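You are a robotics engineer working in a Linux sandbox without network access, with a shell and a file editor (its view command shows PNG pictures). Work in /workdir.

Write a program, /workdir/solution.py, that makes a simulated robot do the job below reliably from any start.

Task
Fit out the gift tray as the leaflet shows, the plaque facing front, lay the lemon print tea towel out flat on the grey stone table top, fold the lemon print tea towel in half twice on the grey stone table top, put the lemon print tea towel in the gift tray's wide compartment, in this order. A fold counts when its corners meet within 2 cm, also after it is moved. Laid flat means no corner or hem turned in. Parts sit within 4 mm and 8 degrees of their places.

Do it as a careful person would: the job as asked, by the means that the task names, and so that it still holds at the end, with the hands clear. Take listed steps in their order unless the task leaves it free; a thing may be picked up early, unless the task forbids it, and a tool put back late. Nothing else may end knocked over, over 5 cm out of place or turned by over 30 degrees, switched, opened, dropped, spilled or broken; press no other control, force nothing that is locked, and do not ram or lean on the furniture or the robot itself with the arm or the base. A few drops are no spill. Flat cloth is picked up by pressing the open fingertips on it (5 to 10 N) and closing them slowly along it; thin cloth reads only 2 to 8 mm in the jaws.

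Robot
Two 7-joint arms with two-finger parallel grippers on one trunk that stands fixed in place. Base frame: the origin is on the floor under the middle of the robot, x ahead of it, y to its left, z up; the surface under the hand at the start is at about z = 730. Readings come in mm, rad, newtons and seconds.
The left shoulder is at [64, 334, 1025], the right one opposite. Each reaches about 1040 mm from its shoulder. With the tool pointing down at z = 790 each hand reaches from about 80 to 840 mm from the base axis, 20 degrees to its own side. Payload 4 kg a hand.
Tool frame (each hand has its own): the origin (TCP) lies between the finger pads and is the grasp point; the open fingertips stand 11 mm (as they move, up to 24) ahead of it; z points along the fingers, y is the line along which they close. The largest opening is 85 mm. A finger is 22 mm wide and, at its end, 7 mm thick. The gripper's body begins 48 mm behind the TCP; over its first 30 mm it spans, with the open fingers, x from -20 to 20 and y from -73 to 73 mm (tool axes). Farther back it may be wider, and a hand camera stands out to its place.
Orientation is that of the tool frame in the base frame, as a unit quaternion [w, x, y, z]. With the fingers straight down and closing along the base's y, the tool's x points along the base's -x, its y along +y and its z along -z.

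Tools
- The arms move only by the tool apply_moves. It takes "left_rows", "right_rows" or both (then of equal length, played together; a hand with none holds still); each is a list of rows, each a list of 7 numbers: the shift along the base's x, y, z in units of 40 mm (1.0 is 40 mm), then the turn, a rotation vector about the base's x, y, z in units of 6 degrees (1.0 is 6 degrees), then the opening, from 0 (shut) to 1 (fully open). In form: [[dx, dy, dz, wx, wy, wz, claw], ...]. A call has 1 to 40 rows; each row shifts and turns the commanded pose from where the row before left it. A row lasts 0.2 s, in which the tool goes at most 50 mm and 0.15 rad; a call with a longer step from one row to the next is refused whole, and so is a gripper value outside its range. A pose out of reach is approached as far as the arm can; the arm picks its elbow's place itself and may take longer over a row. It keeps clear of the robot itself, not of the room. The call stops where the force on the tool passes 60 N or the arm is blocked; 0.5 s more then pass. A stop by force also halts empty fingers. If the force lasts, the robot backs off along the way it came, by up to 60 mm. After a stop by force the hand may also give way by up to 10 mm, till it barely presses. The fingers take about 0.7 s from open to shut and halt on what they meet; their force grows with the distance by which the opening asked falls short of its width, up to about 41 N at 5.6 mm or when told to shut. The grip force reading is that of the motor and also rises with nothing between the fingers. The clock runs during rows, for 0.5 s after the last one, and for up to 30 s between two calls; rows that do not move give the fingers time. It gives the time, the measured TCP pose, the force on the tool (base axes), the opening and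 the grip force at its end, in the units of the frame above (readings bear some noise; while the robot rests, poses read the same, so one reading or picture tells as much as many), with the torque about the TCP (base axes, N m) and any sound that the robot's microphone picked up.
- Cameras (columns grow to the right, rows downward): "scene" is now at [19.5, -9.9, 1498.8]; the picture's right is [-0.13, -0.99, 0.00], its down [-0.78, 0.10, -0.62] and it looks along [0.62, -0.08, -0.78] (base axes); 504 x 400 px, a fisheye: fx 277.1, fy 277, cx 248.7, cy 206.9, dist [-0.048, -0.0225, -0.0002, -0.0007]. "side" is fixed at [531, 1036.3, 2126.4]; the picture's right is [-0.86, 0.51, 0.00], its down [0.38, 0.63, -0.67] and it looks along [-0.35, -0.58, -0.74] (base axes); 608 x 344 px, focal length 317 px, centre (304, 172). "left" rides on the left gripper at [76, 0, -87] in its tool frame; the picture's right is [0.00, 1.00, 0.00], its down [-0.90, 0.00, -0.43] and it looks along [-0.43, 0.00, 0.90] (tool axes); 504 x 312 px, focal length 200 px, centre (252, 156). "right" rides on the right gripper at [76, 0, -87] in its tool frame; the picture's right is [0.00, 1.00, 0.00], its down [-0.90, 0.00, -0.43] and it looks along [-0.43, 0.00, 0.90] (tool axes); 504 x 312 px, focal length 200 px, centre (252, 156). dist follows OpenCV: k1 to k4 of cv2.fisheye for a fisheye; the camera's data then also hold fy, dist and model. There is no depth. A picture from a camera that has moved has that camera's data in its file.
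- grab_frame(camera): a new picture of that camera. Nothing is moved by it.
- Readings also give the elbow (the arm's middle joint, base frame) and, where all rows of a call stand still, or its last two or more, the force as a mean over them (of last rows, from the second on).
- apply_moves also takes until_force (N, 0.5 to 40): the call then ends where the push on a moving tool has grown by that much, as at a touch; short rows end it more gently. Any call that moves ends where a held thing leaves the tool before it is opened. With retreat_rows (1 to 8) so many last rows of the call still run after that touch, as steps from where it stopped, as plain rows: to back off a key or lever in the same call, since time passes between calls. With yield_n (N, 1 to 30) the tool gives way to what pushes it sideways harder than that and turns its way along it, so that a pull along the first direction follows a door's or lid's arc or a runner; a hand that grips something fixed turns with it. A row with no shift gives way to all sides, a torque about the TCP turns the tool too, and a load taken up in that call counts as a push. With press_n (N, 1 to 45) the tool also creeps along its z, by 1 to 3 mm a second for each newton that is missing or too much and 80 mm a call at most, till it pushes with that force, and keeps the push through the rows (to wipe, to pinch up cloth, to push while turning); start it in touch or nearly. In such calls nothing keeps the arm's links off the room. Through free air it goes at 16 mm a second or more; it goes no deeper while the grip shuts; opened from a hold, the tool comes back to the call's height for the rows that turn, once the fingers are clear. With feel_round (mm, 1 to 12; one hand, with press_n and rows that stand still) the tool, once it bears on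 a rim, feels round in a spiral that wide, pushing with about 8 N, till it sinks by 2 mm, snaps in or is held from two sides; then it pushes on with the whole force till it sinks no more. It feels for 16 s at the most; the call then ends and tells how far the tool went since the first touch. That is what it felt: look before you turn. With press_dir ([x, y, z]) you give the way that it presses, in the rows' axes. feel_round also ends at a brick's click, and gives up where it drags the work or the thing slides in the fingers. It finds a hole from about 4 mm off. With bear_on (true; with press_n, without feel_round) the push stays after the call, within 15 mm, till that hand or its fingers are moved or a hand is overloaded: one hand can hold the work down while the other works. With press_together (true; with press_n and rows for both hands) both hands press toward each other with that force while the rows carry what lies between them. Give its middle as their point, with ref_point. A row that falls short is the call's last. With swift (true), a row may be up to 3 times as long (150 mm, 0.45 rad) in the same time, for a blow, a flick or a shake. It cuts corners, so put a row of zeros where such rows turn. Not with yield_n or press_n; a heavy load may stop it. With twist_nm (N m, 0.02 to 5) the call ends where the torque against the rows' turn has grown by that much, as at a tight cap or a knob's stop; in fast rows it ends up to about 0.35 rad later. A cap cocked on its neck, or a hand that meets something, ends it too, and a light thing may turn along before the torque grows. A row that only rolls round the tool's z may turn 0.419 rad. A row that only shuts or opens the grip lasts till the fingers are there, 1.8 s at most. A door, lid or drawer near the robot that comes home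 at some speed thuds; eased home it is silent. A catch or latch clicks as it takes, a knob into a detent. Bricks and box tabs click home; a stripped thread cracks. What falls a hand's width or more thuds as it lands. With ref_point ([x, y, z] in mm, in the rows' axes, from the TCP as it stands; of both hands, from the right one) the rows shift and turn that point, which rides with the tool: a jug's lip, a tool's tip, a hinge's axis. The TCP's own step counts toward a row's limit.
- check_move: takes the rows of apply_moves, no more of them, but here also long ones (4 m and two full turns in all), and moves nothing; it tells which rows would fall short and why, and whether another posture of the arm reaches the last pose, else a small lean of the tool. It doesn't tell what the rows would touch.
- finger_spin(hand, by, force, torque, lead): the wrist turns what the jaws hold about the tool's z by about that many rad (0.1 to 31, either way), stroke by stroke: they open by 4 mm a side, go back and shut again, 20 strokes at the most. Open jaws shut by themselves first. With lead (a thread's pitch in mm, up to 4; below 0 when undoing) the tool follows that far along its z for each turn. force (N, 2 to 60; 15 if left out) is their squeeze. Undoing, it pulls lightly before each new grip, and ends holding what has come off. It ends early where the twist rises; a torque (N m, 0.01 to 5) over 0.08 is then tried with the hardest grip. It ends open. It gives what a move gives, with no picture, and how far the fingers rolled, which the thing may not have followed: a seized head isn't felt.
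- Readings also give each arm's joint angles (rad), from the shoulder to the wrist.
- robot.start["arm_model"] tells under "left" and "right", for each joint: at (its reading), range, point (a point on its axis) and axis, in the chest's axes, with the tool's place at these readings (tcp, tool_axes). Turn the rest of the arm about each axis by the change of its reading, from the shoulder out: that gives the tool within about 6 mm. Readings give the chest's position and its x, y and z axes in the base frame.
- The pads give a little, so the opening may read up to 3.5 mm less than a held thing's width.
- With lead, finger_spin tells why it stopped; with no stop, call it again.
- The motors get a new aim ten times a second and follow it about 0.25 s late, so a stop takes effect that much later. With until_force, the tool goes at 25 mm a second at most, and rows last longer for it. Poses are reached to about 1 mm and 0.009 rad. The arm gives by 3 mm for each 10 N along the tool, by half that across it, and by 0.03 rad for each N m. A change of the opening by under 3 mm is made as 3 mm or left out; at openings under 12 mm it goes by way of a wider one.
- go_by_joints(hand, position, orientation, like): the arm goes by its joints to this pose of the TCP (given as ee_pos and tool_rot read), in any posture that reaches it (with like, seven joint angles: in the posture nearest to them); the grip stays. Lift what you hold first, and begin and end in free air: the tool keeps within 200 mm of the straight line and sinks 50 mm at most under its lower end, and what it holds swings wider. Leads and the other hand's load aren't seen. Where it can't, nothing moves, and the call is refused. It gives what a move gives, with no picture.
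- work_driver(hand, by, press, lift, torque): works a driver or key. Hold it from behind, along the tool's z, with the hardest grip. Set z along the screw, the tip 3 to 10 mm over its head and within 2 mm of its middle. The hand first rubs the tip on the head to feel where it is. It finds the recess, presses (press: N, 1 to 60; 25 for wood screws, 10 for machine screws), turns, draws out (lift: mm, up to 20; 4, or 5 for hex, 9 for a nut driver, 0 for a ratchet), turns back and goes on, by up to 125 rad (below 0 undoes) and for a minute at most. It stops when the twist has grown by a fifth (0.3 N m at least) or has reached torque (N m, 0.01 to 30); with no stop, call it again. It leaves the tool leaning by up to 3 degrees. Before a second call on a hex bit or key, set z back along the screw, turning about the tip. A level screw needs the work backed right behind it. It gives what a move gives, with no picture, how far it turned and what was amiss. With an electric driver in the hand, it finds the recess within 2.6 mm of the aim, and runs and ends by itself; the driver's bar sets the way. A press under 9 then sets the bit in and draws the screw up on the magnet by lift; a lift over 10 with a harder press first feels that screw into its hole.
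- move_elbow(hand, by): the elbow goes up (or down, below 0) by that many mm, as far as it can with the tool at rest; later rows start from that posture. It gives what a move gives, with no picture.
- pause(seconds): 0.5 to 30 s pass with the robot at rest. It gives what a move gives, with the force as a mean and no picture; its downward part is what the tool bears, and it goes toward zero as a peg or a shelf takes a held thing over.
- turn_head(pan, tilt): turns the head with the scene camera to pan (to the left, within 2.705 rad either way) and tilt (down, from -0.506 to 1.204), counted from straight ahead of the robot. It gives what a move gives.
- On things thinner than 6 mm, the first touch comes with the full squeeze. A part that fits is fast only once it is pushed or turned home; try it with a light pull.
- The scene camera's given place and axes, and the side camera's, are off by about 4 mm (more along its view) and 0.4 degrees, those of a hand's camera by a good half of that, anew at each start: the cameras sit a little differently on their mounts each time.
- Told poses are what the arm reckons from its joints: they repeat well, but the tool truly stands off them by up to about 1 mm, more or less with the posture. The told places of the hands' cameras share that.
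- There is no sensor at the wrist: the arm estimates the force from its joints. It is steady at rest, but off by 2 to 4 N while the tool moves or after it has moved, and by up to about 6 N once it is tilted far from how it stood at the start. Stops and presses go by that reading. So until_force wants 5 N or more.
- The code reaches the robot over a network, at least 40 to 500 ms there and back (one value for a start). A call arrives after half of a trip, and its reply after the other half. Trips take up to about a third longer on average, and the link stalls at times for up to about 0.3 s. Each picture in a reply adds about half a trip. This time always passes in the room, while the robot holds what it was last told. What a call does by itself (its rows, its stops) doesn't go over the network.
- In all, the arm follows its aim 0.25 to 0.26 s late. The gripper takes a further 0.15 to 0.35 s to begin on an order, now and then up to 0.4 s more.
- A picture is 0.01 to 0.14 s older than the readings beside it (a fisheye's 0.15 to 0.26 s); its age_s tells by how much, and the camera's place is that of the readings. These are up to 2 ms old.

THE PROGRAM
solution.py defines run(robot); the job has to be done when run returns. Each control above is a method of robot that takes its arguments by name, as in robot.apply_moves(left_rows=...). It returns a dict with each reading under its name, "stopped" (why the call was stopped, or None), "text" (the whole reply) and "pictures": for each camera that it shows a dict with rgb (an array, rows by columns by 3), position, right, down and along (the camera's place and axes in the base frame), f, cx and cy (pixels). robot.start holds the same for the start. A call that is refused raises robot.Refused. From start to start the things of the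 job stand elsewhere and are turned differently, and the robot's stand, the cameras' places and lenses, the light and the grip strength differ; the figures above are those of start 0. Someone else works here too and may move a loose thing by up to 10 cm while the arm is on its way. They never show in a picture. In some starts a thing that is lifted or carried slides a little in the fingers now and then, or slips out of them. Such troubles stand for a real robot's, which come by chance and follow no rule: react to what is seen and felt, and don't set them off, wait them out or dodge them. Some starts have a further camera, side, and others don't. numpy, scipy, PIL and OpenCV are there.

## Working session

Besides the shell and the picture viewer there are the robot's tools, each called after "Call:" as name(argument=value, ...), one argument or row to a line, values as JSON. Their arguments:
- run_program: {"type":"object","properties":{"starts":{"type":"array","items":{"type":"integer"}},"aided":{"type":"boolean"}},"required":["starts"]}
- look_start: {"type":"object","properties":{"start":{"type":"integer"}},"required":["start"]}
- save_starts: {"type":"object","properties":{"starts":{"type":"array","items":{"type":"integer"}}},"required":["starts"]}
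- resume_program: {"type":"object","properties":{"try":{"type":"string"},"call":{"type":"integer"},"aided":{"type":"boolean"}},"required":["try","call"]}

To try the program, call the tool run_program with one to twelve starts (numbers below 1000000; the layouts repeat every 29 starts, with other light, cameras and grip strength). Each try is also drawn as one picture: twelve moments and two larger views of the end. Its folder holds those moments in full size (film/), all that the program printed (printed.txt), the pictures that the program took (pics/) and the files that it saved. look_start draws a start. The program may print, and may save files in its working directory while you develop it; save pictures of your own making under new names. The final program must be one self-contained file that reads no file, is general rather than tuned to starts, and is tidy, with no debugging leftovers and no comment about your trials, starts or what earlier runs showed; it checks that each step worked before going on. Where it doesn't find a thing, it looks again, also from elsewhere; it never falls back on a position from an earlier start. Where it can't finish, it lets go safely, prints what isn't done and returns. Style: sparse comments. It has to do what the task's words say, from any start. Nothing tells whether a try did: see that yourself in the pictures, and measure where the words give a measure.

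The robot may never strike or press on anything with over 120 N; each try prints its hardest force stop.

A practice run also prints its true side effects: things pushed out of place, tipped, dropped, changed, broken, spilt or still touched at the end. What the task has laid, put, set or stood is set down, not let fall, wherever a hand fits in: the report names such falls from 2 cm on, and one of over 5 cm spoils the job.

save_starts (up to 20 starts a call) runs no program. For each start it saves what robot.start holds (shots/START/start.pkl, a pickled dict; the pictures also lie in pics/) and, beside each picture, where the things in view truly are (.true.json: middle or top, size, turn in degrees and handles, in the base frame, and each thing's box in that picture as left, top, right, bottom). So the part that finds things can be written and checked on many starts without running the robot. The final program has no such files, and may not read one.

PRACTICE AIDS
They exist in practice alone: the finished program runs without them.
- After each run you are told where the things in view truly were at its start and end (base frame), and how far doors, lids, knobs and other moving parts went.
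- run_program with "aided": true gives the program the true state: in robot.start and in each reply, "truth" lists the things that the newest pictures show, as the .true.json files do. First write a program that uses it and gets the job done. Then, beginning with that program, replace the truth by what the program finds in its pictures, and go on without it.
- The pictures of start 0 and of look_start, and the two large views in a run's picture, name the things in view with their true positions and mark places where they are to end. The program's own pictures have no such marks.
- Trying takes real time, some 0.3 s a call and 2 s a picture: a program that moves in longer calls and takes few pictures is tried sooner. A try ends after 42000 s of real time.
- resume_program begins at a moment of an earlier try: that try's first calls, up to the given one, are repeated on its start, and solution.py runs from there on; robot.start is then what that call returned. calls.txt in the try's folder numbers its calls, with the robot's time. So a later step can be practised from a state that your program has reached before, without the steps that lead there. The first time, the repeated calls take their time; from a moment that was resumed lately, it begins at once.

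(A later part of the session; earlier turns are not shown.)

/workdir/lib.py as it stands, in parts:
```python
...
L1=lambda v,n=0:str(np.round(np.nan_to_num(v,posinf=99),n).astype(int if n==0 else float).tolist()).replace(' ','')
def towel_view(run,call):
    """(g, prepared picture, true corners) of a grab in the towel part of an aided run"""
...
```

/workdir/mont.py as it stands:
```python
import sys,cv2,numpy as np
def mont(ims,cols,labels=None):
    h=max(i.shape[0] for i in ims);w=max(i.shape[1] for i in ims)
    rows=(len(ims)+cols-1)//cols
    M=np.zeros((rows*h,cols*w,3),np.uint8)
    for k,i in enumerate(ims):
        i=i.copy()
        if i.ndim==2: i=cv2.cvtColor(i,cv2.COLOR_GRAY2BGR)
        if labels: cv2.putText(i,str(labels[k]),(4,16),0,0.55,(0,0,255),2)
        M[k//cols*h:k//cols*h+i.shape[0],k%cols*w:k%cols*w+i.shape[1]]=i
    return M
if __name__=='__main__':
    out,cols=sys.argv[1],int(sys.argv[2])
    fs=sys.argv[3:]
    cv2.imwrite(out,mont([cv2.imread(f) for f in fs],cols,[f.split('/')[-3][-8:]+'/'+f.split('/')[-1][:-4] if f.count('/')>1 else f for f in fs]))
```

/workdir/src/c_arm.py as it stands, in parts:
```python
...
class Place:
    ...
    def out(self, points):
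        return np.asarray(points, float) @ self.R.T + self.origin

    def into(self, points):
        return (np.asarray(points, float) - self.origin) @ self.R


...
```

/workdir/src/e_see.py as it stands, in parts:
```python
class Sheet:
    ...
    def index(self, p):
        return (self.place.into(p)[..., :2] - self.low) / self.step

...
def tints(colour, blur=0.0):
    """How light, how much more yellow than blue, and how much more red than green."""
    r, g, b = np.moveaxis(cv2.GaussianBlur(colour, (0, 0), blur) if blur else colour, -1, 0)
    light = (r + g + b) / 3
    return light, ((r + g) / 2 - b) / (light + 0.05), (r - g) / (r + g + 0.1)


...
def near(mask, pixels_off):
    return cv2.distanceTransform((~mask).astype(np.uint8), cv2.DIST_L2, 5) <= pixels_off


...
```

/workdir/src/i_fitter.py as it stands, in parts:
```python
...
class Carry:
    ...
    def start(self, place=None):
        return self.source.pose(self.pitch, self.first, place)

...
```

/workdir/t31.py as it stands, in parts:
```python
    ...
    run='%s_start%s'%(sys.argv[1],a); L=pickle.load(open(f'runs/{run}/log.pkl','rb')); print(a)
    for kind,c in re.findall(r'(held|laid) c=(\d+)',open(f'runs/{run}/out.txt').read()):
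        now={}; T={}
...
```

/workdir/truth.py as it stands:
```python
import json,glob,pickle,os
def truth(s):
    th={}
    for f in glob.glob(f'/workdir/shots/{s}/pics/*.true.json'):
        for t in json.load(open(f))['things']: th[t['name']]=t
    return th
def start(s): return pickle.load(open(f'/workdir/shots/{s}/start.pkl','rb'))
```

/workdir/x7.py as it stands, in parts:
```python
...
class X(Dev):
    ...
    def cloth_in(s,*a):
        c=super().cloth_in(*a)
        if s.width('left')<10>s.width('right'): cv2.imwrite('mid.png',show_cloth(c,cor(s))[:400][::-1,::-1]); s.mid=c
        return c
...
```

```bash
cd /workdir && cat fake.py | cut -c1-200 | head -60; python3 -c "
from lib import *
st=start(0)
for k,v in st['arm_model']['right'].items(): print(k,np.round(v,2).tolist())"
```

```text
"""kinematic stand-in for the robot, to catch errors before a real try"""
import sys,os,runpy,numpy as np,cv2,time
from scipy.spatial.transform import Rotation
import lib
from truth import truth,start
class Refused(Exception): pass
class Bot:
    Refused=Refused
    def __init__(b,s,shape):
        b.start=dict(start(s)); t=truth(s); b.start['truth']=list(t.values()); b.now={k:v for k,v in b.start.items() if k!='pictures'}; b.t=0; b.shape=shape
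        T=t['grey stone table top']; y=T['yaw']-90; b.table=lib.Place(lib.at(T['top'],730)-390*lib.direction(y),y)
        b.arm={h:lib.Arm(h,b.start) for h in lib.HANDS}; b.worst=0
    def pose(b,h):
        w,x,y,z=b.now[h+'_tool_rot']; return np.array(b.now[h+'_ee_pos'],float),Rotation.from_quat([x,y,z,w]).as_matrix()
    def reply(b,**k): b.now['time']=b.t; return dict(b.now,**{'text':'','stopped':None,'pictures':{},**k})
    def apply_moves(b,**a):
        stop=None
        for h in lib.HANDS:
            rows=a.get(h+'_rows')
            if not rows: continue
            p,R=b.pose(h); assert len(rows)<=40
            for r in rows:
                r=np.array(r); assert np.linalg.norm(r[:3])*40<=50.01 and np.linalg.norm(r[3:6])*6<=8.6,r
                p=p+r[:3]*40; R=Rotation.from_rotvec(np.radians(r[3:6]*6)).as_matrix()@R
                s=b.arm[h].strain(p,R)
                if s>1.25 and b.t>6: print('   strain',h,round(float(s),1),b.table.into(p).round(),round(lib.split(R)[0]),round(np.degrees(lib.norm(lib.split(R)[1]))))
            if 'until_force' in a: p=p+[0,0,14]; stop='touch'
            x,y,z,w=Rotation.from_matrix(R).as_quat(); b.now[h+'_ee_pos']=p.tolist(); b.now[h+'_tool_rot']=[w,x,y,z]
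            b.now[h+'_gripper_width']=max(rows[-1][6]*85,2.7); b.now[h+'_elbow']=b.arm[h].elbow(p-310*R[:,2]).tolist(); n=len(rows)
        b.t+=n*.2+.5
        return b.reply(stopped=stop)
    def move_elbow(b,**a): return b.reply()
    def turn_head(b,**a): return b.reply()
    def pause(b,**a): return b.reply()
    def grab_frame(b,camera):
        pic=dict(b.start['pictures'][camera])
        if camera in lib.HANDS:
            p,R=b.pose(camera); pic.update(position=p+R@lib.CAMERA_AT,right=R[:,1],down=R@lib.unit([-.9,0,-.43]),along=R@lib.unit([-.43,0,.9]))
            q=b.table.into(lib.on_level(pic,lib.pixels(pic),733)); im=np.full(pic['rgb'].shape,160,np.uint8)
            c,half=b.shape(b); d=np.minimum(half[0]-abs(q[...,0]-c[0]),half[1]-abs(q[...,1]-c[1]))
            im[d>0]=(240,235,185); im[abs(d-13)<3]=(60,70,150); im[(d>30)&(np.hypot(q[...,0]%70-35,q[...,1]%70-35)<13)]=(230,210,40); pic['rgb']=cv2.GaussianBlur(im,(0,0),.6)
        return b.reply(pictures={camera:pic})
if __name__=='__main__':
    os.makedirs('/tmp/fk',exist_ok=True); os.chdir('/tmp/fk')
    def shape(b):
        if b.t<40: return (200,0),(90,150)
        if b.t<85: return (240,0),(155,205)
        return (240,0),((160,225) if b.t<135 else (80,225))
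    for s in map(int,sys.argv[1:]):
        t=time.time(); b=Bot(s,shape); runpy.run_path('/workdir/solution.py')['run'](b); print('start',s,'sim',round(b.t),'cpu',round(time.time()-t,1))
        o=open('out.txt').read()
        if 'Error' in o or 'Trouble' in o or os.environ.get('V'): print(o[-int(os.environ.get('V',600)):])
at [-0.05, 0.22, 0.55, 1.52, -0.12, 1.43, -2.53]
range [[-3.05, 3.05], [-2.2, 2.2], [-3.05, 3.05], [0.03, 2.53], [-3.05, 3.05], [-2.04, 2.04], [-3.05, 3.05]]
point [[60.0, -330.0, -128.4], [59.7, -335.4, 0.0], [104.8, -344.2, 205.4], [153.7, -341.3, 410.1], [326.9, -453.7, 380.9], [413.3, -513.3, 366.5], [413.4, -512.9, 199.0]]
axis [[0.0, 0.0, 1.0], [0.05, 1.0, 0.0], [-0.22, 0.01, -0.98], [0.55, 0.83, -0.11], [-0.81, 0.56, 0.14], [0.57, 0.82, 0.0], [-0.0, -0.0, 1.0]]Traceback (most recent call last):
  File "<string>", line 4, in <module>
    for k,v in st['arm_model']['right'].items(): print(k,np.round(v,2).tolist())
                                                         ~~~~~~~~^^^^^
    return _wrapfunc(a, 'round', decimals=decimals, out=out)
    return _wrapit(obj, method, *args, **kwds)
    result = getattr(arr, method)(*args, **kwds)
numpy._core._exceptions._UFuncOutputCastingError: Cannot cast ufunc 'multiply' output from dtype('float64') to dtype('bool') with casting rule 'same_kind'
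```

```bash
cd /workdir && sed -n '47,70p' lib.py; sed -n 75,100p src/e_see.py; cat > t45.py <<'EOF'
from lib import *
import re
def views(run):
    return {int(m[1]):int(m[2]) for l in open(f'runs/{run}/out.txt') if (m:=re.match(r'S(\d+)r.* c=(\d+)',l))}
if __name__=='__main__':
    ims=[]
    for s,n in ((151,7),(151,26),(150,22),(155,9),(153,11),(149,6)):
        run=f'070_start{s}'; g,pic=towel_view(run,views(run)[n]); c=g.cloth_in([pic]); li,y,r=tints(c.colour,0.7)
        k=int(c.sheet.index(c.middle)[1]); cr=lambda a:a[30:350,max(k-160,0):k+160][::-1,::-1]
        ims+=[cr(cv2.applyColorMap(np.clip((y+.05)*850,0,255).astype(np.uint8),cv2.COLORMAP_JET)),cr(cv2.applyColorMap(np.clip((li-.6)*255,0,255).astype(np.uint8),cv2.COLORMAP_JET))]
        t=c.seen&~near(c.mask,20)&near(c.mask,60)&(g.table.into(c.sheet.points)[...,0]>5); print(s,n,'cloth',L1(np.percentile(y[c.mask&~c.stripe],[10,25,50]),2),'table',L1(np.percentile(y[t],[1,50,99]),2))
    cv2.imwrite('v/b.png',mont([cv2.resize(i,(256,256)) for i in ims],6,['']*12))
EOF
python3 t45.py
```

```text
def towel_view(run,call):
    """(g, prepared picture, true corners) of a grab in the towel part of an aided run"""
    s=int(run.split('start')[1].split('_')[0]); Lg=pickle.load(open(f'/workdir/runs/{run}/log.pkl','rb'))
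    fs=[f for f in sorted(glob.glob(f'/workdir/runs/{run}/pics/*.png')) if not os.path.basename(f).startswith('000')]
    idx=[i+1 for i,e in enumerate(Lg) if e[0]=='grab_frame']; fs=fs[-len(idx):]; g=Packer(Still(start(s%29)))
    for e in Lg[:call]: g.now.update(e[2])
    e=Lg[call-1]; S=e[2]['state']; g.set_table(Place(*S['table'])); g.set_tray(Place(*S['tray'])); g.set_board(Place(*S['board'])); g.leaflet=Place(*S['leaflet'])
    g.solids["leaflet"]=[easel(g.leaflet,(-215,-104,-50),(215,96,270),26)]; g.mount=np.array(S['mount'],float); g.grey={k:np.array(v) for k,v in S['grey'].items()}; g.pack=S.get('pack') and Place(*S['pack'])
    t=[o for o in e[2].get('truth') or [] if 'towel' in o['name']]
    return g,g.prepared(e[1]['camera'],loadpic(fs[idx.index(call)])),np.array(t[0]['own_corners']) if t else None
    """How light, how much more yellow than blue, and how much more red than green."""
    r, g, b = np.moveaxis(cv2.GaussianBlur(colour, (0, 0), blur) if blur else colour, -1, 0)
    light = (r + g + b) / 3
    return light, ((r + g) / 2 - b) / (light + 0.05), (r - g) / (r + g + 0.1)


def disc(radius):
    r = max(int(round(radius)), 1)
    return cv2.getStructuringElement(cv2.MORPH_ELLIPSE, (2 * r + 1, 2 * r + 1))


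def opened(mask, radius):
    return cv2.morphologyEx(mask.astype(np.uint8), cv2.MORPH_OPEN, disc(radius)) > 0


def closed(mask, radius):
    return cv2.morphologyEx(mask.astype(np.uint8), cv2.MORPH_CLOSE, disc(radius)) > 0


def near(mask, pixels_off):
    return cv2.distanceTransform((~mask).astype(np.uint8), cv2.DIST_L2, 5) <= pixels_off


def blobs(mask, least=1):
    """The connected parts of a mask, the largest first."""
    labels, _ = ndimage.label(mask)Traceback (most recent call last):
  File "/workdir/t45.py", line 8, in <module>
    run=f'070_start{s}'; g,pic=towel_view(run,views(run)[n]); c=g.cloth_in([pic]); li,y,r=tints(c.colour,0.7)
                         ^^^^^
ValueError: too many values to unpack (expected 2)
```

View /workdir/v/b.png

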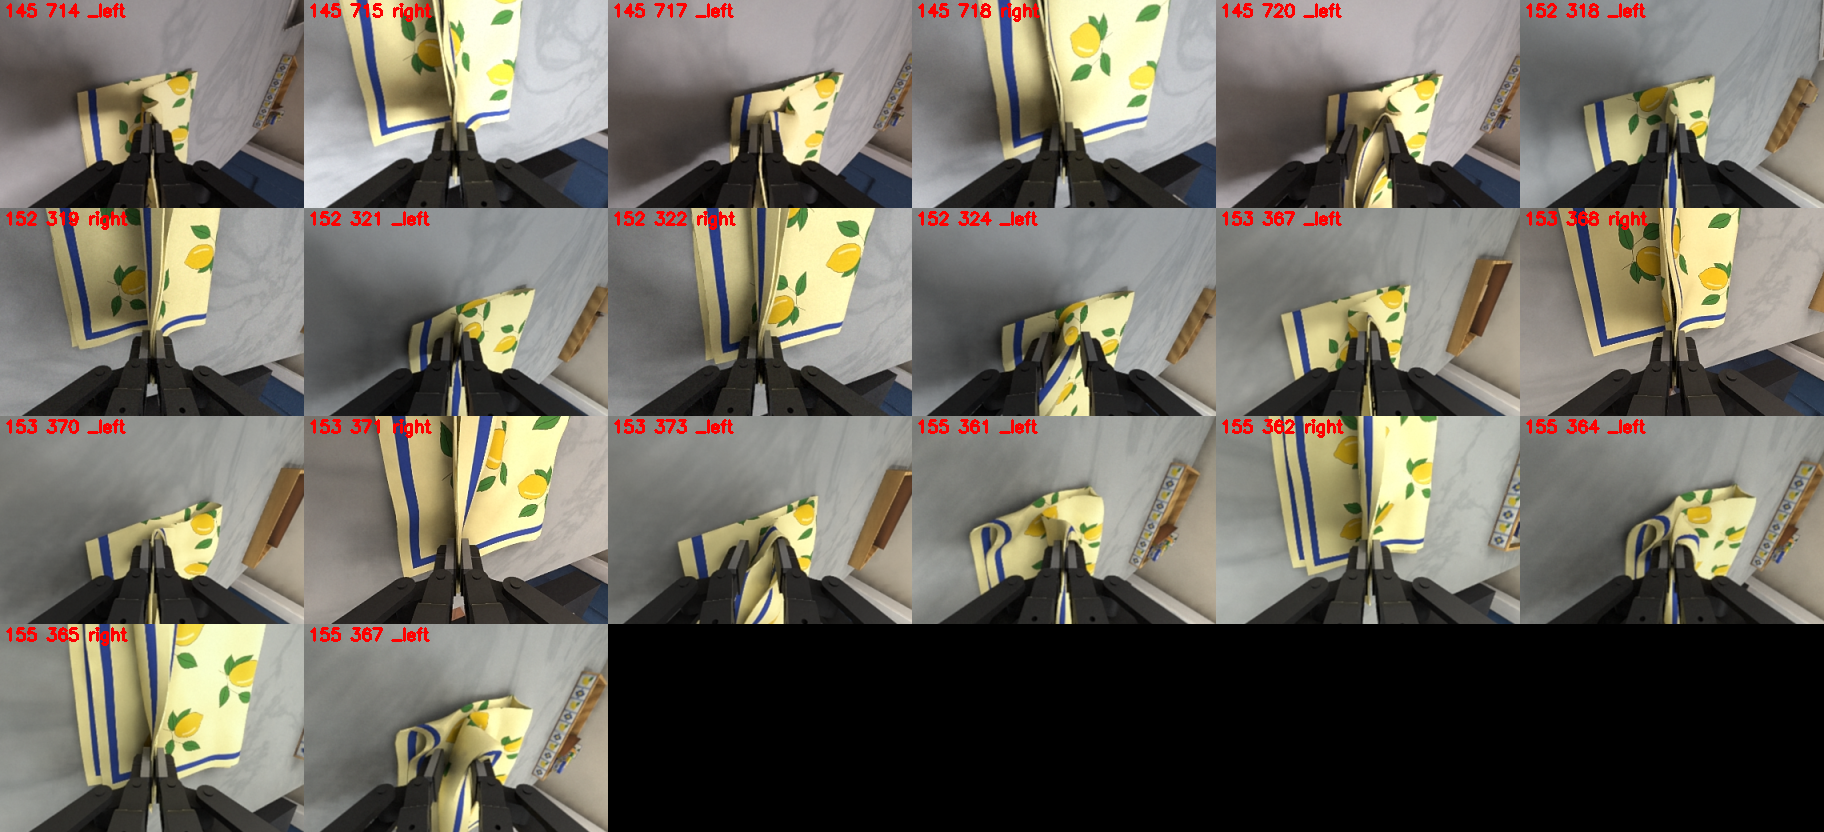

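```bash
cd /workdir && wc -l src/*.py && cat src/a_rig.py src/c_arm.py
```

```text
   161 src/a_rig.py
    35 src/b_cam.py
   160 src/c_arm.py
   152 src/d_motion.py
   139 src/e_see.py
    94 src/f_fit.py
   219 src/g_scene.py
   236 src/h_parts.py
   252 src/i_fitter.py
    86 src/s_slide.py
   201 src/t_cloth.py
   336 src/u_towel.py
   263 src/v_fold.py
    15 src/z_run.py
  2349 total
from contextlib import suppress
from itertools import product

import numpy as np
import cv2
from scipy import ndimage
from scipy.optimize import least_squares, minimize
from scipy.spatial.transform import Rotation

HANDS = ("left", "right")
SIDE = {"left": 1, "right": -1}
JAW = 85.0
CAMERA_AT = np.array([76.0, 0.0, -87.0])
UP = np.array([0.0, 0.0, 1.0])
DOWN = [0, 0, -1]


class Trouble(Exception):
    pass


class Slipped(Trouble):
    pass


class Lost(Trouble):
    pass


def other(h):
    return HANDS[h == "left"]


def unit(v):
    v = np.asarray(v, float)
    return v / np.maximum(np.linalg.norm(v, axis=-1, keepdims=True), 1e-9)


def norm(v):
    return float(np.linalg.norm(v))


def wrap(a):
    return (a + 180.0) % 360.0 - 180.0


def heading(v):
    return float(np.degrees(np.arctan2(v[1], v[0])))


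def direction(yaw):
    return np.array([np.cos(np.radians(yaw)), np.sin(np.radians(yaw)), 0.0])


def at(p, z):
    return np.array([p[0], p[1], z], float)


def turn(axis, degrees):
    return Rotation.from_rotvec(unit(axis) * np.radians(degrees)).as_matrix()


def rotvec(R):
    return Rotation.from_matrix(R).as_rotvec()


def tool(yaw, pitch=0.0, roll=0.0):
    """Fingers down, camera side toward yaw; pitch swings the fingertips toward the camera side."""
    down = np.diag([1.0, -1.0, -1.0])
    return turn(UP, yaw) @ turn([0, 1, 0], -pitch) @ turn([1, 0, 0], roll) @ down


class Rig:
    """The robot, with its newest readings and the poses that were last commanded."""

    def __init__(self, robot):
        self.robot = robot
        self.now = dict(robot.start)
        self.aim = {h: self.pose(h) for h in HANDS}
        self.claw = {h: float(np.clip(self.width(h) / JAW, 0, 1)) for h in HANDS}

    def call(self, name, **args):
        reply = getattr(self.robot, name)(**args)
        self.now.update(reply)
        self.reply = reply
        return reply

    def pos(self, h):
        return np.array(self.now[h + "_ee_pos"], float)

    def rot(self, h):
        w, x, y, z = self.now[h + "_tool_rot"]
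        return Rotation.from_quat([x, y, z, w]).as_matrix()

    def pose(self, h):
        return self.pos(h), self.rot(h)

    def width(self, h):
        return float(self.now[h + "_gripper_width"])

    def force(self, h):
        return np.array(self.now[h + "_contact_force"], float)

    def joints(self, h):
        return np.array(self.now[h + "_joint angles"], float)

    def play(self, tracks, **options):
        """Plays equally long lists of (position, rotation, claw), one entry a row."""
        n = len(next(iter(tracks.values())))
        for i in range(0, n, 40):
            rows = {}
            for h, track in tracks.items():
                p0, R0 = self.aim[h]
                rows[h + "_rows"] = []
                for p, R, claw in track[i:i + 40]:
                    row = [*((p - p0) / 40), *(np.degrees(rotvec(R @ R0.T)) / 6), np.clip(claw, 0, 1)]
                    rows[h + "_rows"].append([round(float(v), 5) for v in row])
                    p0, R0 = p, R
                self.aim[h], self.claw[h] = (p0, R0), claw
            reply = self.call("apply_moves", **rows, **options)
            stopped, short = reply["stopped"], "out of reach" in reply["text"]
            if short and not all(self.there(h, *self.aim[h], 10, 5) for h in tracks):
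                stopped = stopped or "out of reach"
            if stopped or short or "press_n" in options:
                for h in tracks:
                    self.aim[h] = self.pose(h)
            if stopped and "left the tool" in stopped:
                raise Slipped("a thing slips out of the fingers")
            if stopped:
                return stopped
        return None

    def move(self, goals, step=45.0, swing=8.0, **options):
        """Moves one or both hands through equally many waypoints (position, rotation[, claw])."""
        tracks = {h: [] for h in goals}
        last = {h: (*self.aim[h], self.claw[h]) for h in goals}
        for k in range(len(next(iter(goals.values())))):
            legs, n = {}, 1
            for h, way in goals.items():
                p0, R0, c0 = last[h]
                p = p0 if way[k][0] is None else np.asarray(way[k][0], float)
                R = R0 if way[k][1] is None else way[k][1]
                c = way[k][2] if len(way[k]) > 2 else c0
                w = rotvec(R @ R0.T)
                n = max(n, int(np.ceil(norm(p - p0) / step)), int(np.ceil(np.degrees(norm(w)) / swing)))
                legs[h], last[h] = (p0, R0, p, w, c), (p, R, c)
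            for h, (p0, R0, p, w, c) in legs.items():
                for t in np.arange(1, n + 1) / n:
                    tracks[h].append((p0 + t * (p - p0), Rotation.from_rotvec(t * w).as_matrix() @ R0, c))
        return self.play(tracks, **options)

    def go(self, h, p=None, R=None, claw=None, **options):
        return self.move({h: [(p, R, self.claw[h] if claw is None else claw)]}, **options)

    def grip(self, hands, opening, rows=1, **options):
        hands = [hands] if isinstance(hands, str) else hands
        return self.play({h: [(*self.aim[h], c) for c in np.linspace(self.claw[h], opening / JAW, rows + 1)[1:]]
                          for h in hands}, **options)

    def frame(self, camera):
        return self.call("grab_frame", camera=camera)["pictures"][camera]


UPPER_ARM, FOREARM, HAND_LENGTH = 421.0, 314.0, 310.0


class Place:
    """A frame: an origin, a heading, and how far its z is tilted toward that heading."""

    def __init__(self, origin, yaw, tilt=0.0, R=None):
        self.origin = np.array(origin, float)
        self.R = Rotation.from_euler("ZY", [yaw, tilt], degrees=True).as_matrix() if R is None else R
        self.yaw = float(wrap(heading(self.R[:, 1]) - 90))
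        self.tilt = float(np.degrees(np.arccos(np.clip(self.R[2, 2], -1, 1))))

    def inner(self, point, yaw=0.0):
        return Place(self.out(point), self.yaw + yaw)

    def moved(self, change):
        """Shifted along and turned about the base's axes (mm, degrees)."""
        return Place(self.origin + change[:3], 0, R=cv2.Rodrigues(np.radians(change[3:]))[0] @ self.R)

    def out(self, points):
        return np.asarray(points, float) @ self.R.T + self.origin

    def into(self, points):
        return (np.asarray(points, float) - self.origin) @ self.R


def box(place, low, high):
    """Signed distance to a box given in a frame."""
    middle, half = (np.add(low, high)) / 2, (np.subtract(high, low)) / 2

    def distance(points):
        d = np.abs(place.into(points) - middle) - half
        return np.linalg.norm(np.maximum(d, 0), axis=-1) + np.minimum(d.max(-1), 0)
    return distance


def easel(place, low, high, lean):
    """A box whose face toward -y leans back."""
    block, normal = box(place, low, high), turn([1, 0, 0], -lean) @ [0, -1, 0]
    return lambda points: np.maximum(block(points), (place.into(points) - [0, low[1], 0]) @ normal)


def post(foot, radius, height):
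    """Signed distance to an upright cylinder."""
    def distance(points):
        d = points - foot
        d = np.stack([np.hypot(d[..., 0], d[..., 1]) - radius, d[..., 2] - height], -1)
        return np.linalg.norm(np.maximum(d, 0), axis=-1) + np.minimum(d.max(-1), 0)
    return distance


def spheres(middles, radii):
    """Signed distance to a set of spheres."""
    return lambda points: (np.linalg.norm(points[..., None, :] - middles, axis=-1) - radii).min(-1)


def tip_ahead(opening):
    return 11 + 13.5 * np.sqrt(max(1 - (opening / JAW) ** 2.2, 0))


def hand_balls(opening):
    """Spheres (x, y, z, radius) that cover a hand, in its tool frame."""
    w, tip = opening / 2, tip_ahead(opening)
    half = [(x, w + 3.5, tip - z, 3.5) for x in (-7.5, 0, 7.5) for z in (3.5, 11, 19)]
    half += [(x, w + 7, tip - 30, 7) for x in (-6, 6)] + [(x, w + 10, tip - 45, 12) for x in (-7, 7)]
    knuckle = 52 + opening * 0.11
    half += [(x, (w + 10 + knuckle) / 2, tip - 60, 12) for x in (-8, 8)]
    half += [(x, y, z, 12) for x in (-8, 8) for y in (knuckle, 30) for z in (-60, -78)] + [(58, 26, -160, 20)]
    balls = half + [(x, -y, z, r) for x, y, z, r in half]
    balls += [(0, 0, -66, 18), (0, 0, -105, 39), (0, 0, -135, 40), (78, 0, -100, 22), (55, 0, -115, 18)]
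    return np.array(balls + [(0, 0, z, 48) for z in (-170, -205, -240, -275, -310)])


def split(R):
    """The yaw of the camera side and the lean, as a level rotation vector."""
    axis = np.cross(-UP, R[:, 2])
    lean = unit(axis) * np.arctan2(norm(axis), -R[2, 2])
    return heading(Rotation.from_rotvec(-lean).apply(R[:, 0])), lean


def joined(yaw, lean):
    return Rotation.from_rotvec(lean).as_matrix() @ tool(yaw)


class Arm:
    """What one arm can reach with its elbow up."""

    def __init__(self, hand, start):
        points = np.array(start["arm_model"][hand]["point"]) + start["chest position"]
        self.hand, self.shoulder = hand, at(points[0], points[1][2])

    def azimuth(self, p):
        return heading(p - self.shoulder)

    def elbow(self, wrist):
        line = wrist - self.shoulder
        d = np.clip(np.linalg.norm(line, axis=-1, keepdims=True), 120, UPPER_ARM + FOREARM - 0.1)
        along = (d * d + UPPER_ARM ** 2 - FOREARM ** 2) / (2 * d)
        line = unit(line)
        return self.shoulder + along * line + np.sqrt(UPPER_ARM ** 2 - along ** 2) * unit(UP - line * line[..., 2:])

    def strain(self, p, R):
        """0 for an easy pose; from 1 on, a joint is too near its end. Takes arrays of poses too."""
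        angle = lambda a, b: np.degrees(np.arccos(np.clip((a * b).sum(-1), -1, 1)))
        wrist = p - HAND_LENGTH * R[..., 2]
        out = wrist - self.shoulder
        fore, side = unit(wrist - self.elbow(wrist)), unit(np.cross(UP, out))
        hinge = unit(np.cross(fore, R[..., 2]) + 0.1 * side)
        hinge = hinge * np.where((hinge * side).sum(-1, keepdims=True) > 0, 1, -1)
        d, radius = np.linalg.norm(out, axis=-1), np.linalg.norm(out[..., :2], axis=-1)
        inward = -SIDE[self.hand] * np.degrees(np.arctan2(out[..., 1], out[..., 0]))
        return np.max([0 * d, (d - 685) / 35, (315 - d) / 45, (220 - radius) / 70, (inward - 68) / 14, (angle(fore, R[..., 2]) - 95) / 14,
                       (angle(-hinge, R[..., 1]) - 135) / 28, (angle(hinge, side) - 55) / 35], axis=0)

    def balls(self, p, R, opening):
        hand = hand_balls(opening)
        wrist = p - HAND_LENGTH * R[:, 2]
        elbow = self.elbow(wrist)
        links = np.vstack([np.linspace(wrist, elbow, 6)[1:], np.linspace(elbow, self.shoulder, 7)[1:]])
        return np.vstack([hand[:, :3] @ R.T + p, links]), np.r_[hand[:, 3], np.full(len(links), 55.0)]

    def eased(self, point, R, ahead=0.0, axis=None, most=76):
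        """The pose that puts a point this far ahead of the TCP in its place, leant from R no more than is needed."""
        axis = direction(self.azimuth(point) - 90) if axis is None else axis
        leans = np.arange(-most, most + 1, 2.0)
        Rs = Rotation.from_rotvec(np.radians(leans)[:, None] * axis).as_matrix() @ R
        ps = point - ahead * Rs[..., 2]
        k = np.argmin(np.maximum(self.strain(ps, Rs), 0.5) + np.abs(leans) / 2000)
        return ps[k], Rs[k]

    def bend(self, p, R):
        """Above 0 where the hand is bent down from the forearm."""
        wrist = p - HAND_LENGTH * R[:, 2]
        return np.cross(unit(wrist - self.elbow(wrist)), R[:, 2]) @ direction(self.azimuth(wrist) + 90)

    def between(self, a, b):
        """Poses between a and b that keep the wrist off the shoulder, and its joints off their ends."""
        ends = []
        for p, R in (a, b):
            wrist = p - HAND_LENGTH * R[:, 2]
            yaw, lean = split(turn(UP, -self.azimuth(wrist)) @ R)
            ends.append(np.r_[wrist[:2] - self.shoulder[:2], p[2], lean[:2], yaw, min(norm((wrist - self.shoulder)[:2]), 360)])
        poses = self.through(ends)
        if len({self.bend(*pose) > 0 for pose in [a, b] + poses}) > 1:
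            upright = np.array([1, 1, 1, 0, 1, 1, 1])
            poses = self.through([ends[0], ends[0] * upright, ends[1] * upright, ends[1]])
        return poses

    def through(self, states):
        """Poses through states of wrist x and y, height, sideways and forward lean, yaw, and least radius of the wrist."""
        poses = []
        for a, b in zip(states, states[1:]):
            n = int(max(norm((b - a)[:3]) / 10, norm((b - a)[3:5]) / 0.03, abs(b - a)[5] / 2)) + 1
            for x, y, z, sideways, forward, yaw, least in np.linspace(a, b, n, endpoint=False):
                R = turn(UP, heading((x, y))) @ joined(yaw, (sideways, forward, 0))
                wrist = self.shoulder + unit((x, y, 0)) * max(np.hypot(x, y), least)
                poses.append((at(wrist + HAND_LENGTH * R[:, 2], z), R))
        return poses[1:]
```

```bash
cd /workdir && cat src/d_motion.py src/z_run.py
```

```text
class Mover(Rig):
    """Moves that mind the arms' reach and the room."""

    def __init__(self, robot):
        super().__init__(robot)
        self.arm = {h: Arm(h, robot.start) for h in HANDS}
        self.table = None
        self.solids = {}
        self.load = {}

    def floor(self):
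        return self.table.origin[2]

    def room(self, points, only=None):
        """How far these points of the table lie from the named things, or from all and the table's front edge."""
        gaps = [distance(points) for name in only or self.solids if name != "arm" for distance in self.solids.get(name, [])]
        return np.min(gaps + [self.table.into(points)[..., 0] + 1000 * bool(only)], axis=0)

    def clearance(self, h, p, R, opening, skip=(), load=None):
        points, radii = self.arm[h].balls(p, R, opening)
        if load is not None:
            points, radii = np.vstack([points, load @ R.T + p]), np.r_[radii, np.zeros(len(load))]
        gaps = [(distance(points) - radii).min() for name, group in self.solids.items() if name not in skip
                for distance in group]
        return min(gaps, default=100.0)

    def apart(self, poses):
        (a, ra), (b, rb) = (self.arm[h].balls(*poses[h], 50) for h in HANDS)
        return float((np.linalg.norm(a[:, None] - b[None], axis=-1) - ra[:, None] - rb[None]).min())

    def cost(self, h, p, R, opening, skip=(), rises=(0,), room=12.0):
        """Infinite for a pose out of reach or in collision; small for an easy one with room around it."""
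        strain = max(self.arm[h].strain(p + rise * UP, R) for rise in rises)
        if strain >= 1:
            return np.inf
        gap = min(self.clearance(h, p + rise * UP, R, opening, skip) for rise in rises)
        return np.inf if gap < 1 else strain ** 2 + 3 * max(0, 1 - gap / room) ** 2

    def there(self, h, p, R, mm=6.0, degrees=3.0):
        return norm(self.pos(h) - p) < mm and np.degrees(norm(rotvec(R @ self.rot(h).T))) < degrees

    def raise_elbow(self, h, slack=60.0):
        p, R = self.pose(h)
        top = self.arm[h].elbow(p - HAND_LENGTH * R[:, 2])
        elbow = np.array(self.now[h + "_elbow"])
        if norm(top - elbow) > slack:
            self.call("move_elbow", hand=h, by=float(max(top[2] - elbow[2], 0) + 10))

    def wake(self):
        """Turns both wrists toward the middle of their range and raises the elbows."""
        axes = {h: self.robot.start["arm_model"][h]["axis"][6] for h in HANDS}
        self.move({h: [(None, turn(axes[h], -np.degrees(self.joints(h)[6]) / 2) @ self.rot(h))] for h in HANDS})
        for h in HANDS:
            self.raise_elbow(h)

    def unwind(self, h):
        """Brings a wrist that has rolled over back to its usual side."""
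        joints = self.joints(h)
        if abs(joints[4]) < 1.9:
            return
        u, v, z = self.table.into(self.pos(h))
        self.aim[h] = self.pose(h)
        self.move({h: [(self.table.out([u, v, max(z, 200)]), None), (self.table.out([min(u, 300), max(v, -250), max(z, 200)]), None)]})
        p = self.table.out([200, 250 if h == "left" else -120, 300])
        R = tool(self.arm[h].azimuth(p))
        x, y, z, w = Rotation.from_matrix(R).as_quat()
        try:
            self.call("go_by_joints", hand=h, position=p.tolist(), orientation=[w, x, y, z], like=list(self.robot.start[h + "_joint angles"]))
        except self.robot.Refused:
            raise Trouble(f"the {h} wrist cannot be turned back") from None
        self.aim[h] = self.pose(h)

    def route(self, h, p, R, height):
        p0, R0 = self.aim[h]
        a, b = (at(p0, max(p0[2], height)), R0), (at(p, max(p[2], height)), R)
        fine, kept = self.arm[h].between(a, b) + [b], [a]
        for pose, (q, S) in zip(fine, fine[1:]):
            if norm(q - kept[-1][0]) > 44 or np.degrees(norm(rotvec(S @ kept[-1][1].T))) > 7.9:
                kept.append(pose)
        return [a] + [self.dodged(h, *pose) for pose in kept[1:]] + [b, (np.asarray(p, float), R)]

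    def dodged(self, h, p, R):
        """A pose on the way, shifted off the wall and the leaflet as far as is needed."""
        low = [name for name in self.solids if name not in ("room", "leaflet")]
        for shift in sorted(((u, v, 0) for u in range(-120, 61, 20) for v in range(0, 221, 20)), key=norm):
            q = p + self.table.R @ shift
            if self.clearance(h, q, R, JAW, low, self.load.get(h)) > 18 and (not any(shift) or self.arm[h].strain(q, R) < 1):
                return q, R
        return p, R

    def stages(self, h, way):
        """The elbow drifts sideways as the hand turns, so near a wall the way is cut into short stages."""
        stages, turned = [[]], 0.0
        for (_, before, *_), pose in zip(way[:1] + way, way):
            elbow = self.arm[h].elbow(pose[0] - HAND_LENGTH * pose[1][:, 2])
            turned += np.degrees(norm(rotvec(pose[1] @ before.T)))
            if turned > max(20, (self.room(elbow, ["room"]) - 60) / 1.5):
                stages, turned = stages + [[]], 0.0
            stages[-1].append(pose)
        return stages

    def travel(self, h, p, R, height=0.0, opening=None, step=45.0):
        """Goes to a pose by way of the given height."""
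        for attempt in range(3):
            self.unwind(h)
            claw = self.claw[h] if opening is None else opening / JAW
            way = [(q, S, claw) for q, S in self.route(h, p, R, height)]
            for k, stage in enumerate(self.stages(h, [way[0][:2]] + way[1:])):
                if k:
                    self.raise_elbow(h, 25)
                stopped = self.move({h: stage}, step=step)
                if stopped:
                    break
            if self.there(h, p, R):
                return self.raise_elbow(h, 25 if self.room(np.array(self.now[h + "_elbow"]), ["room"]) < 170 else 60)
            self.aim[h] = self.pose(h)
            back = unit(at(self.arm[h].shoulder + [420, 0, 0] - self.pos(h), 0))
            self.go(h, self.pos(h) + 25 * back + [0, 0, 20 if self.pos(h)[2] < 1000 else -20])
            self.raise_elbow(h)
        raise Trouble(f"the {h} hand does not get to {np.round(p)}")

    def touch(self, h, p, force=6.0):
        """Moves toward p till something is met; tells whether it was."""
        return bool(self.go(h, p, until_force=force))

    def view_pose(self, h, target, distance, yaws=None, pitch=15.0):
        """A pose whose camera has the target in the part of the picture that the fingers leave free."""
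        arm, best = self.arm[h], (np.inf, None)
        base = arm.azimuth(target)
        for rank, yaw in enumerate(base + np.arange(-150, 151, 30) if yaws is None else yaws):
            for extra in (0, -15, 15, 30, 45):
                R = tool(yaw, pitch + extra)
                p = target - distance * (R @ unit([-0.22, 0, 1])) - R @ CAMERA_AT
                cost = self.cost(h, p, R, JAW, room=35) + abs(extra) / 25
                cost += np.degrees(norm(rotvec(R @ self.aim[h][1].T))) / 250 if yaws is None else rank / 10
                best = min(best, (cost, (p, R)), key=lambda b: b[0])
        if best[1] is None:
            raise Trouble(f"no view of {np.round(target)} for the {h} hand")
        return best[1]

    def look(self, h, target, distance, yaws=None, pitch=15.0):
        p, R = self.view_pose(h, np.asarray(target, float), distance, yaws, pitch)
        self.travel(h, p, R, min(p[2], 880), None if h in self.load else JAW)
        return self.frame(h)

    def park(self, h, wide=20):
        arm = self.arm[h]
        u, v, z = self.table.into(at(arm.shoulder + 420 * direction(wide if h == "left" else -wide), 1080))
        p = self.table.out([u, max(v, -440), z])
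        self.travel(h, p, tool(arm.azimuth(p)), 880)


def run(robot):
    job = Packer(robot)
    steps = [("fit out the tray", job.fit_out), ("make room on the table", job.clear_bed), ("lay out and fold the towel", job.fold),
             ("put the towel in the tray", job.stow), ("slide the tray and the board back", job.tidy)]
    try:
        while steps:
            steps[0][1]()
            del steps[0]
    except (Trouble, robot.Refused) as trouble:
        print(f"Not done: {'; '.join(name for name, _ in steps)} ({trouble}).")
        for step in (job.put_down, job.tidy) if job.homes else (job.clear_hands,) if job.table else ():
            with suppress(Trouble, robot.Refused):
                step()
```

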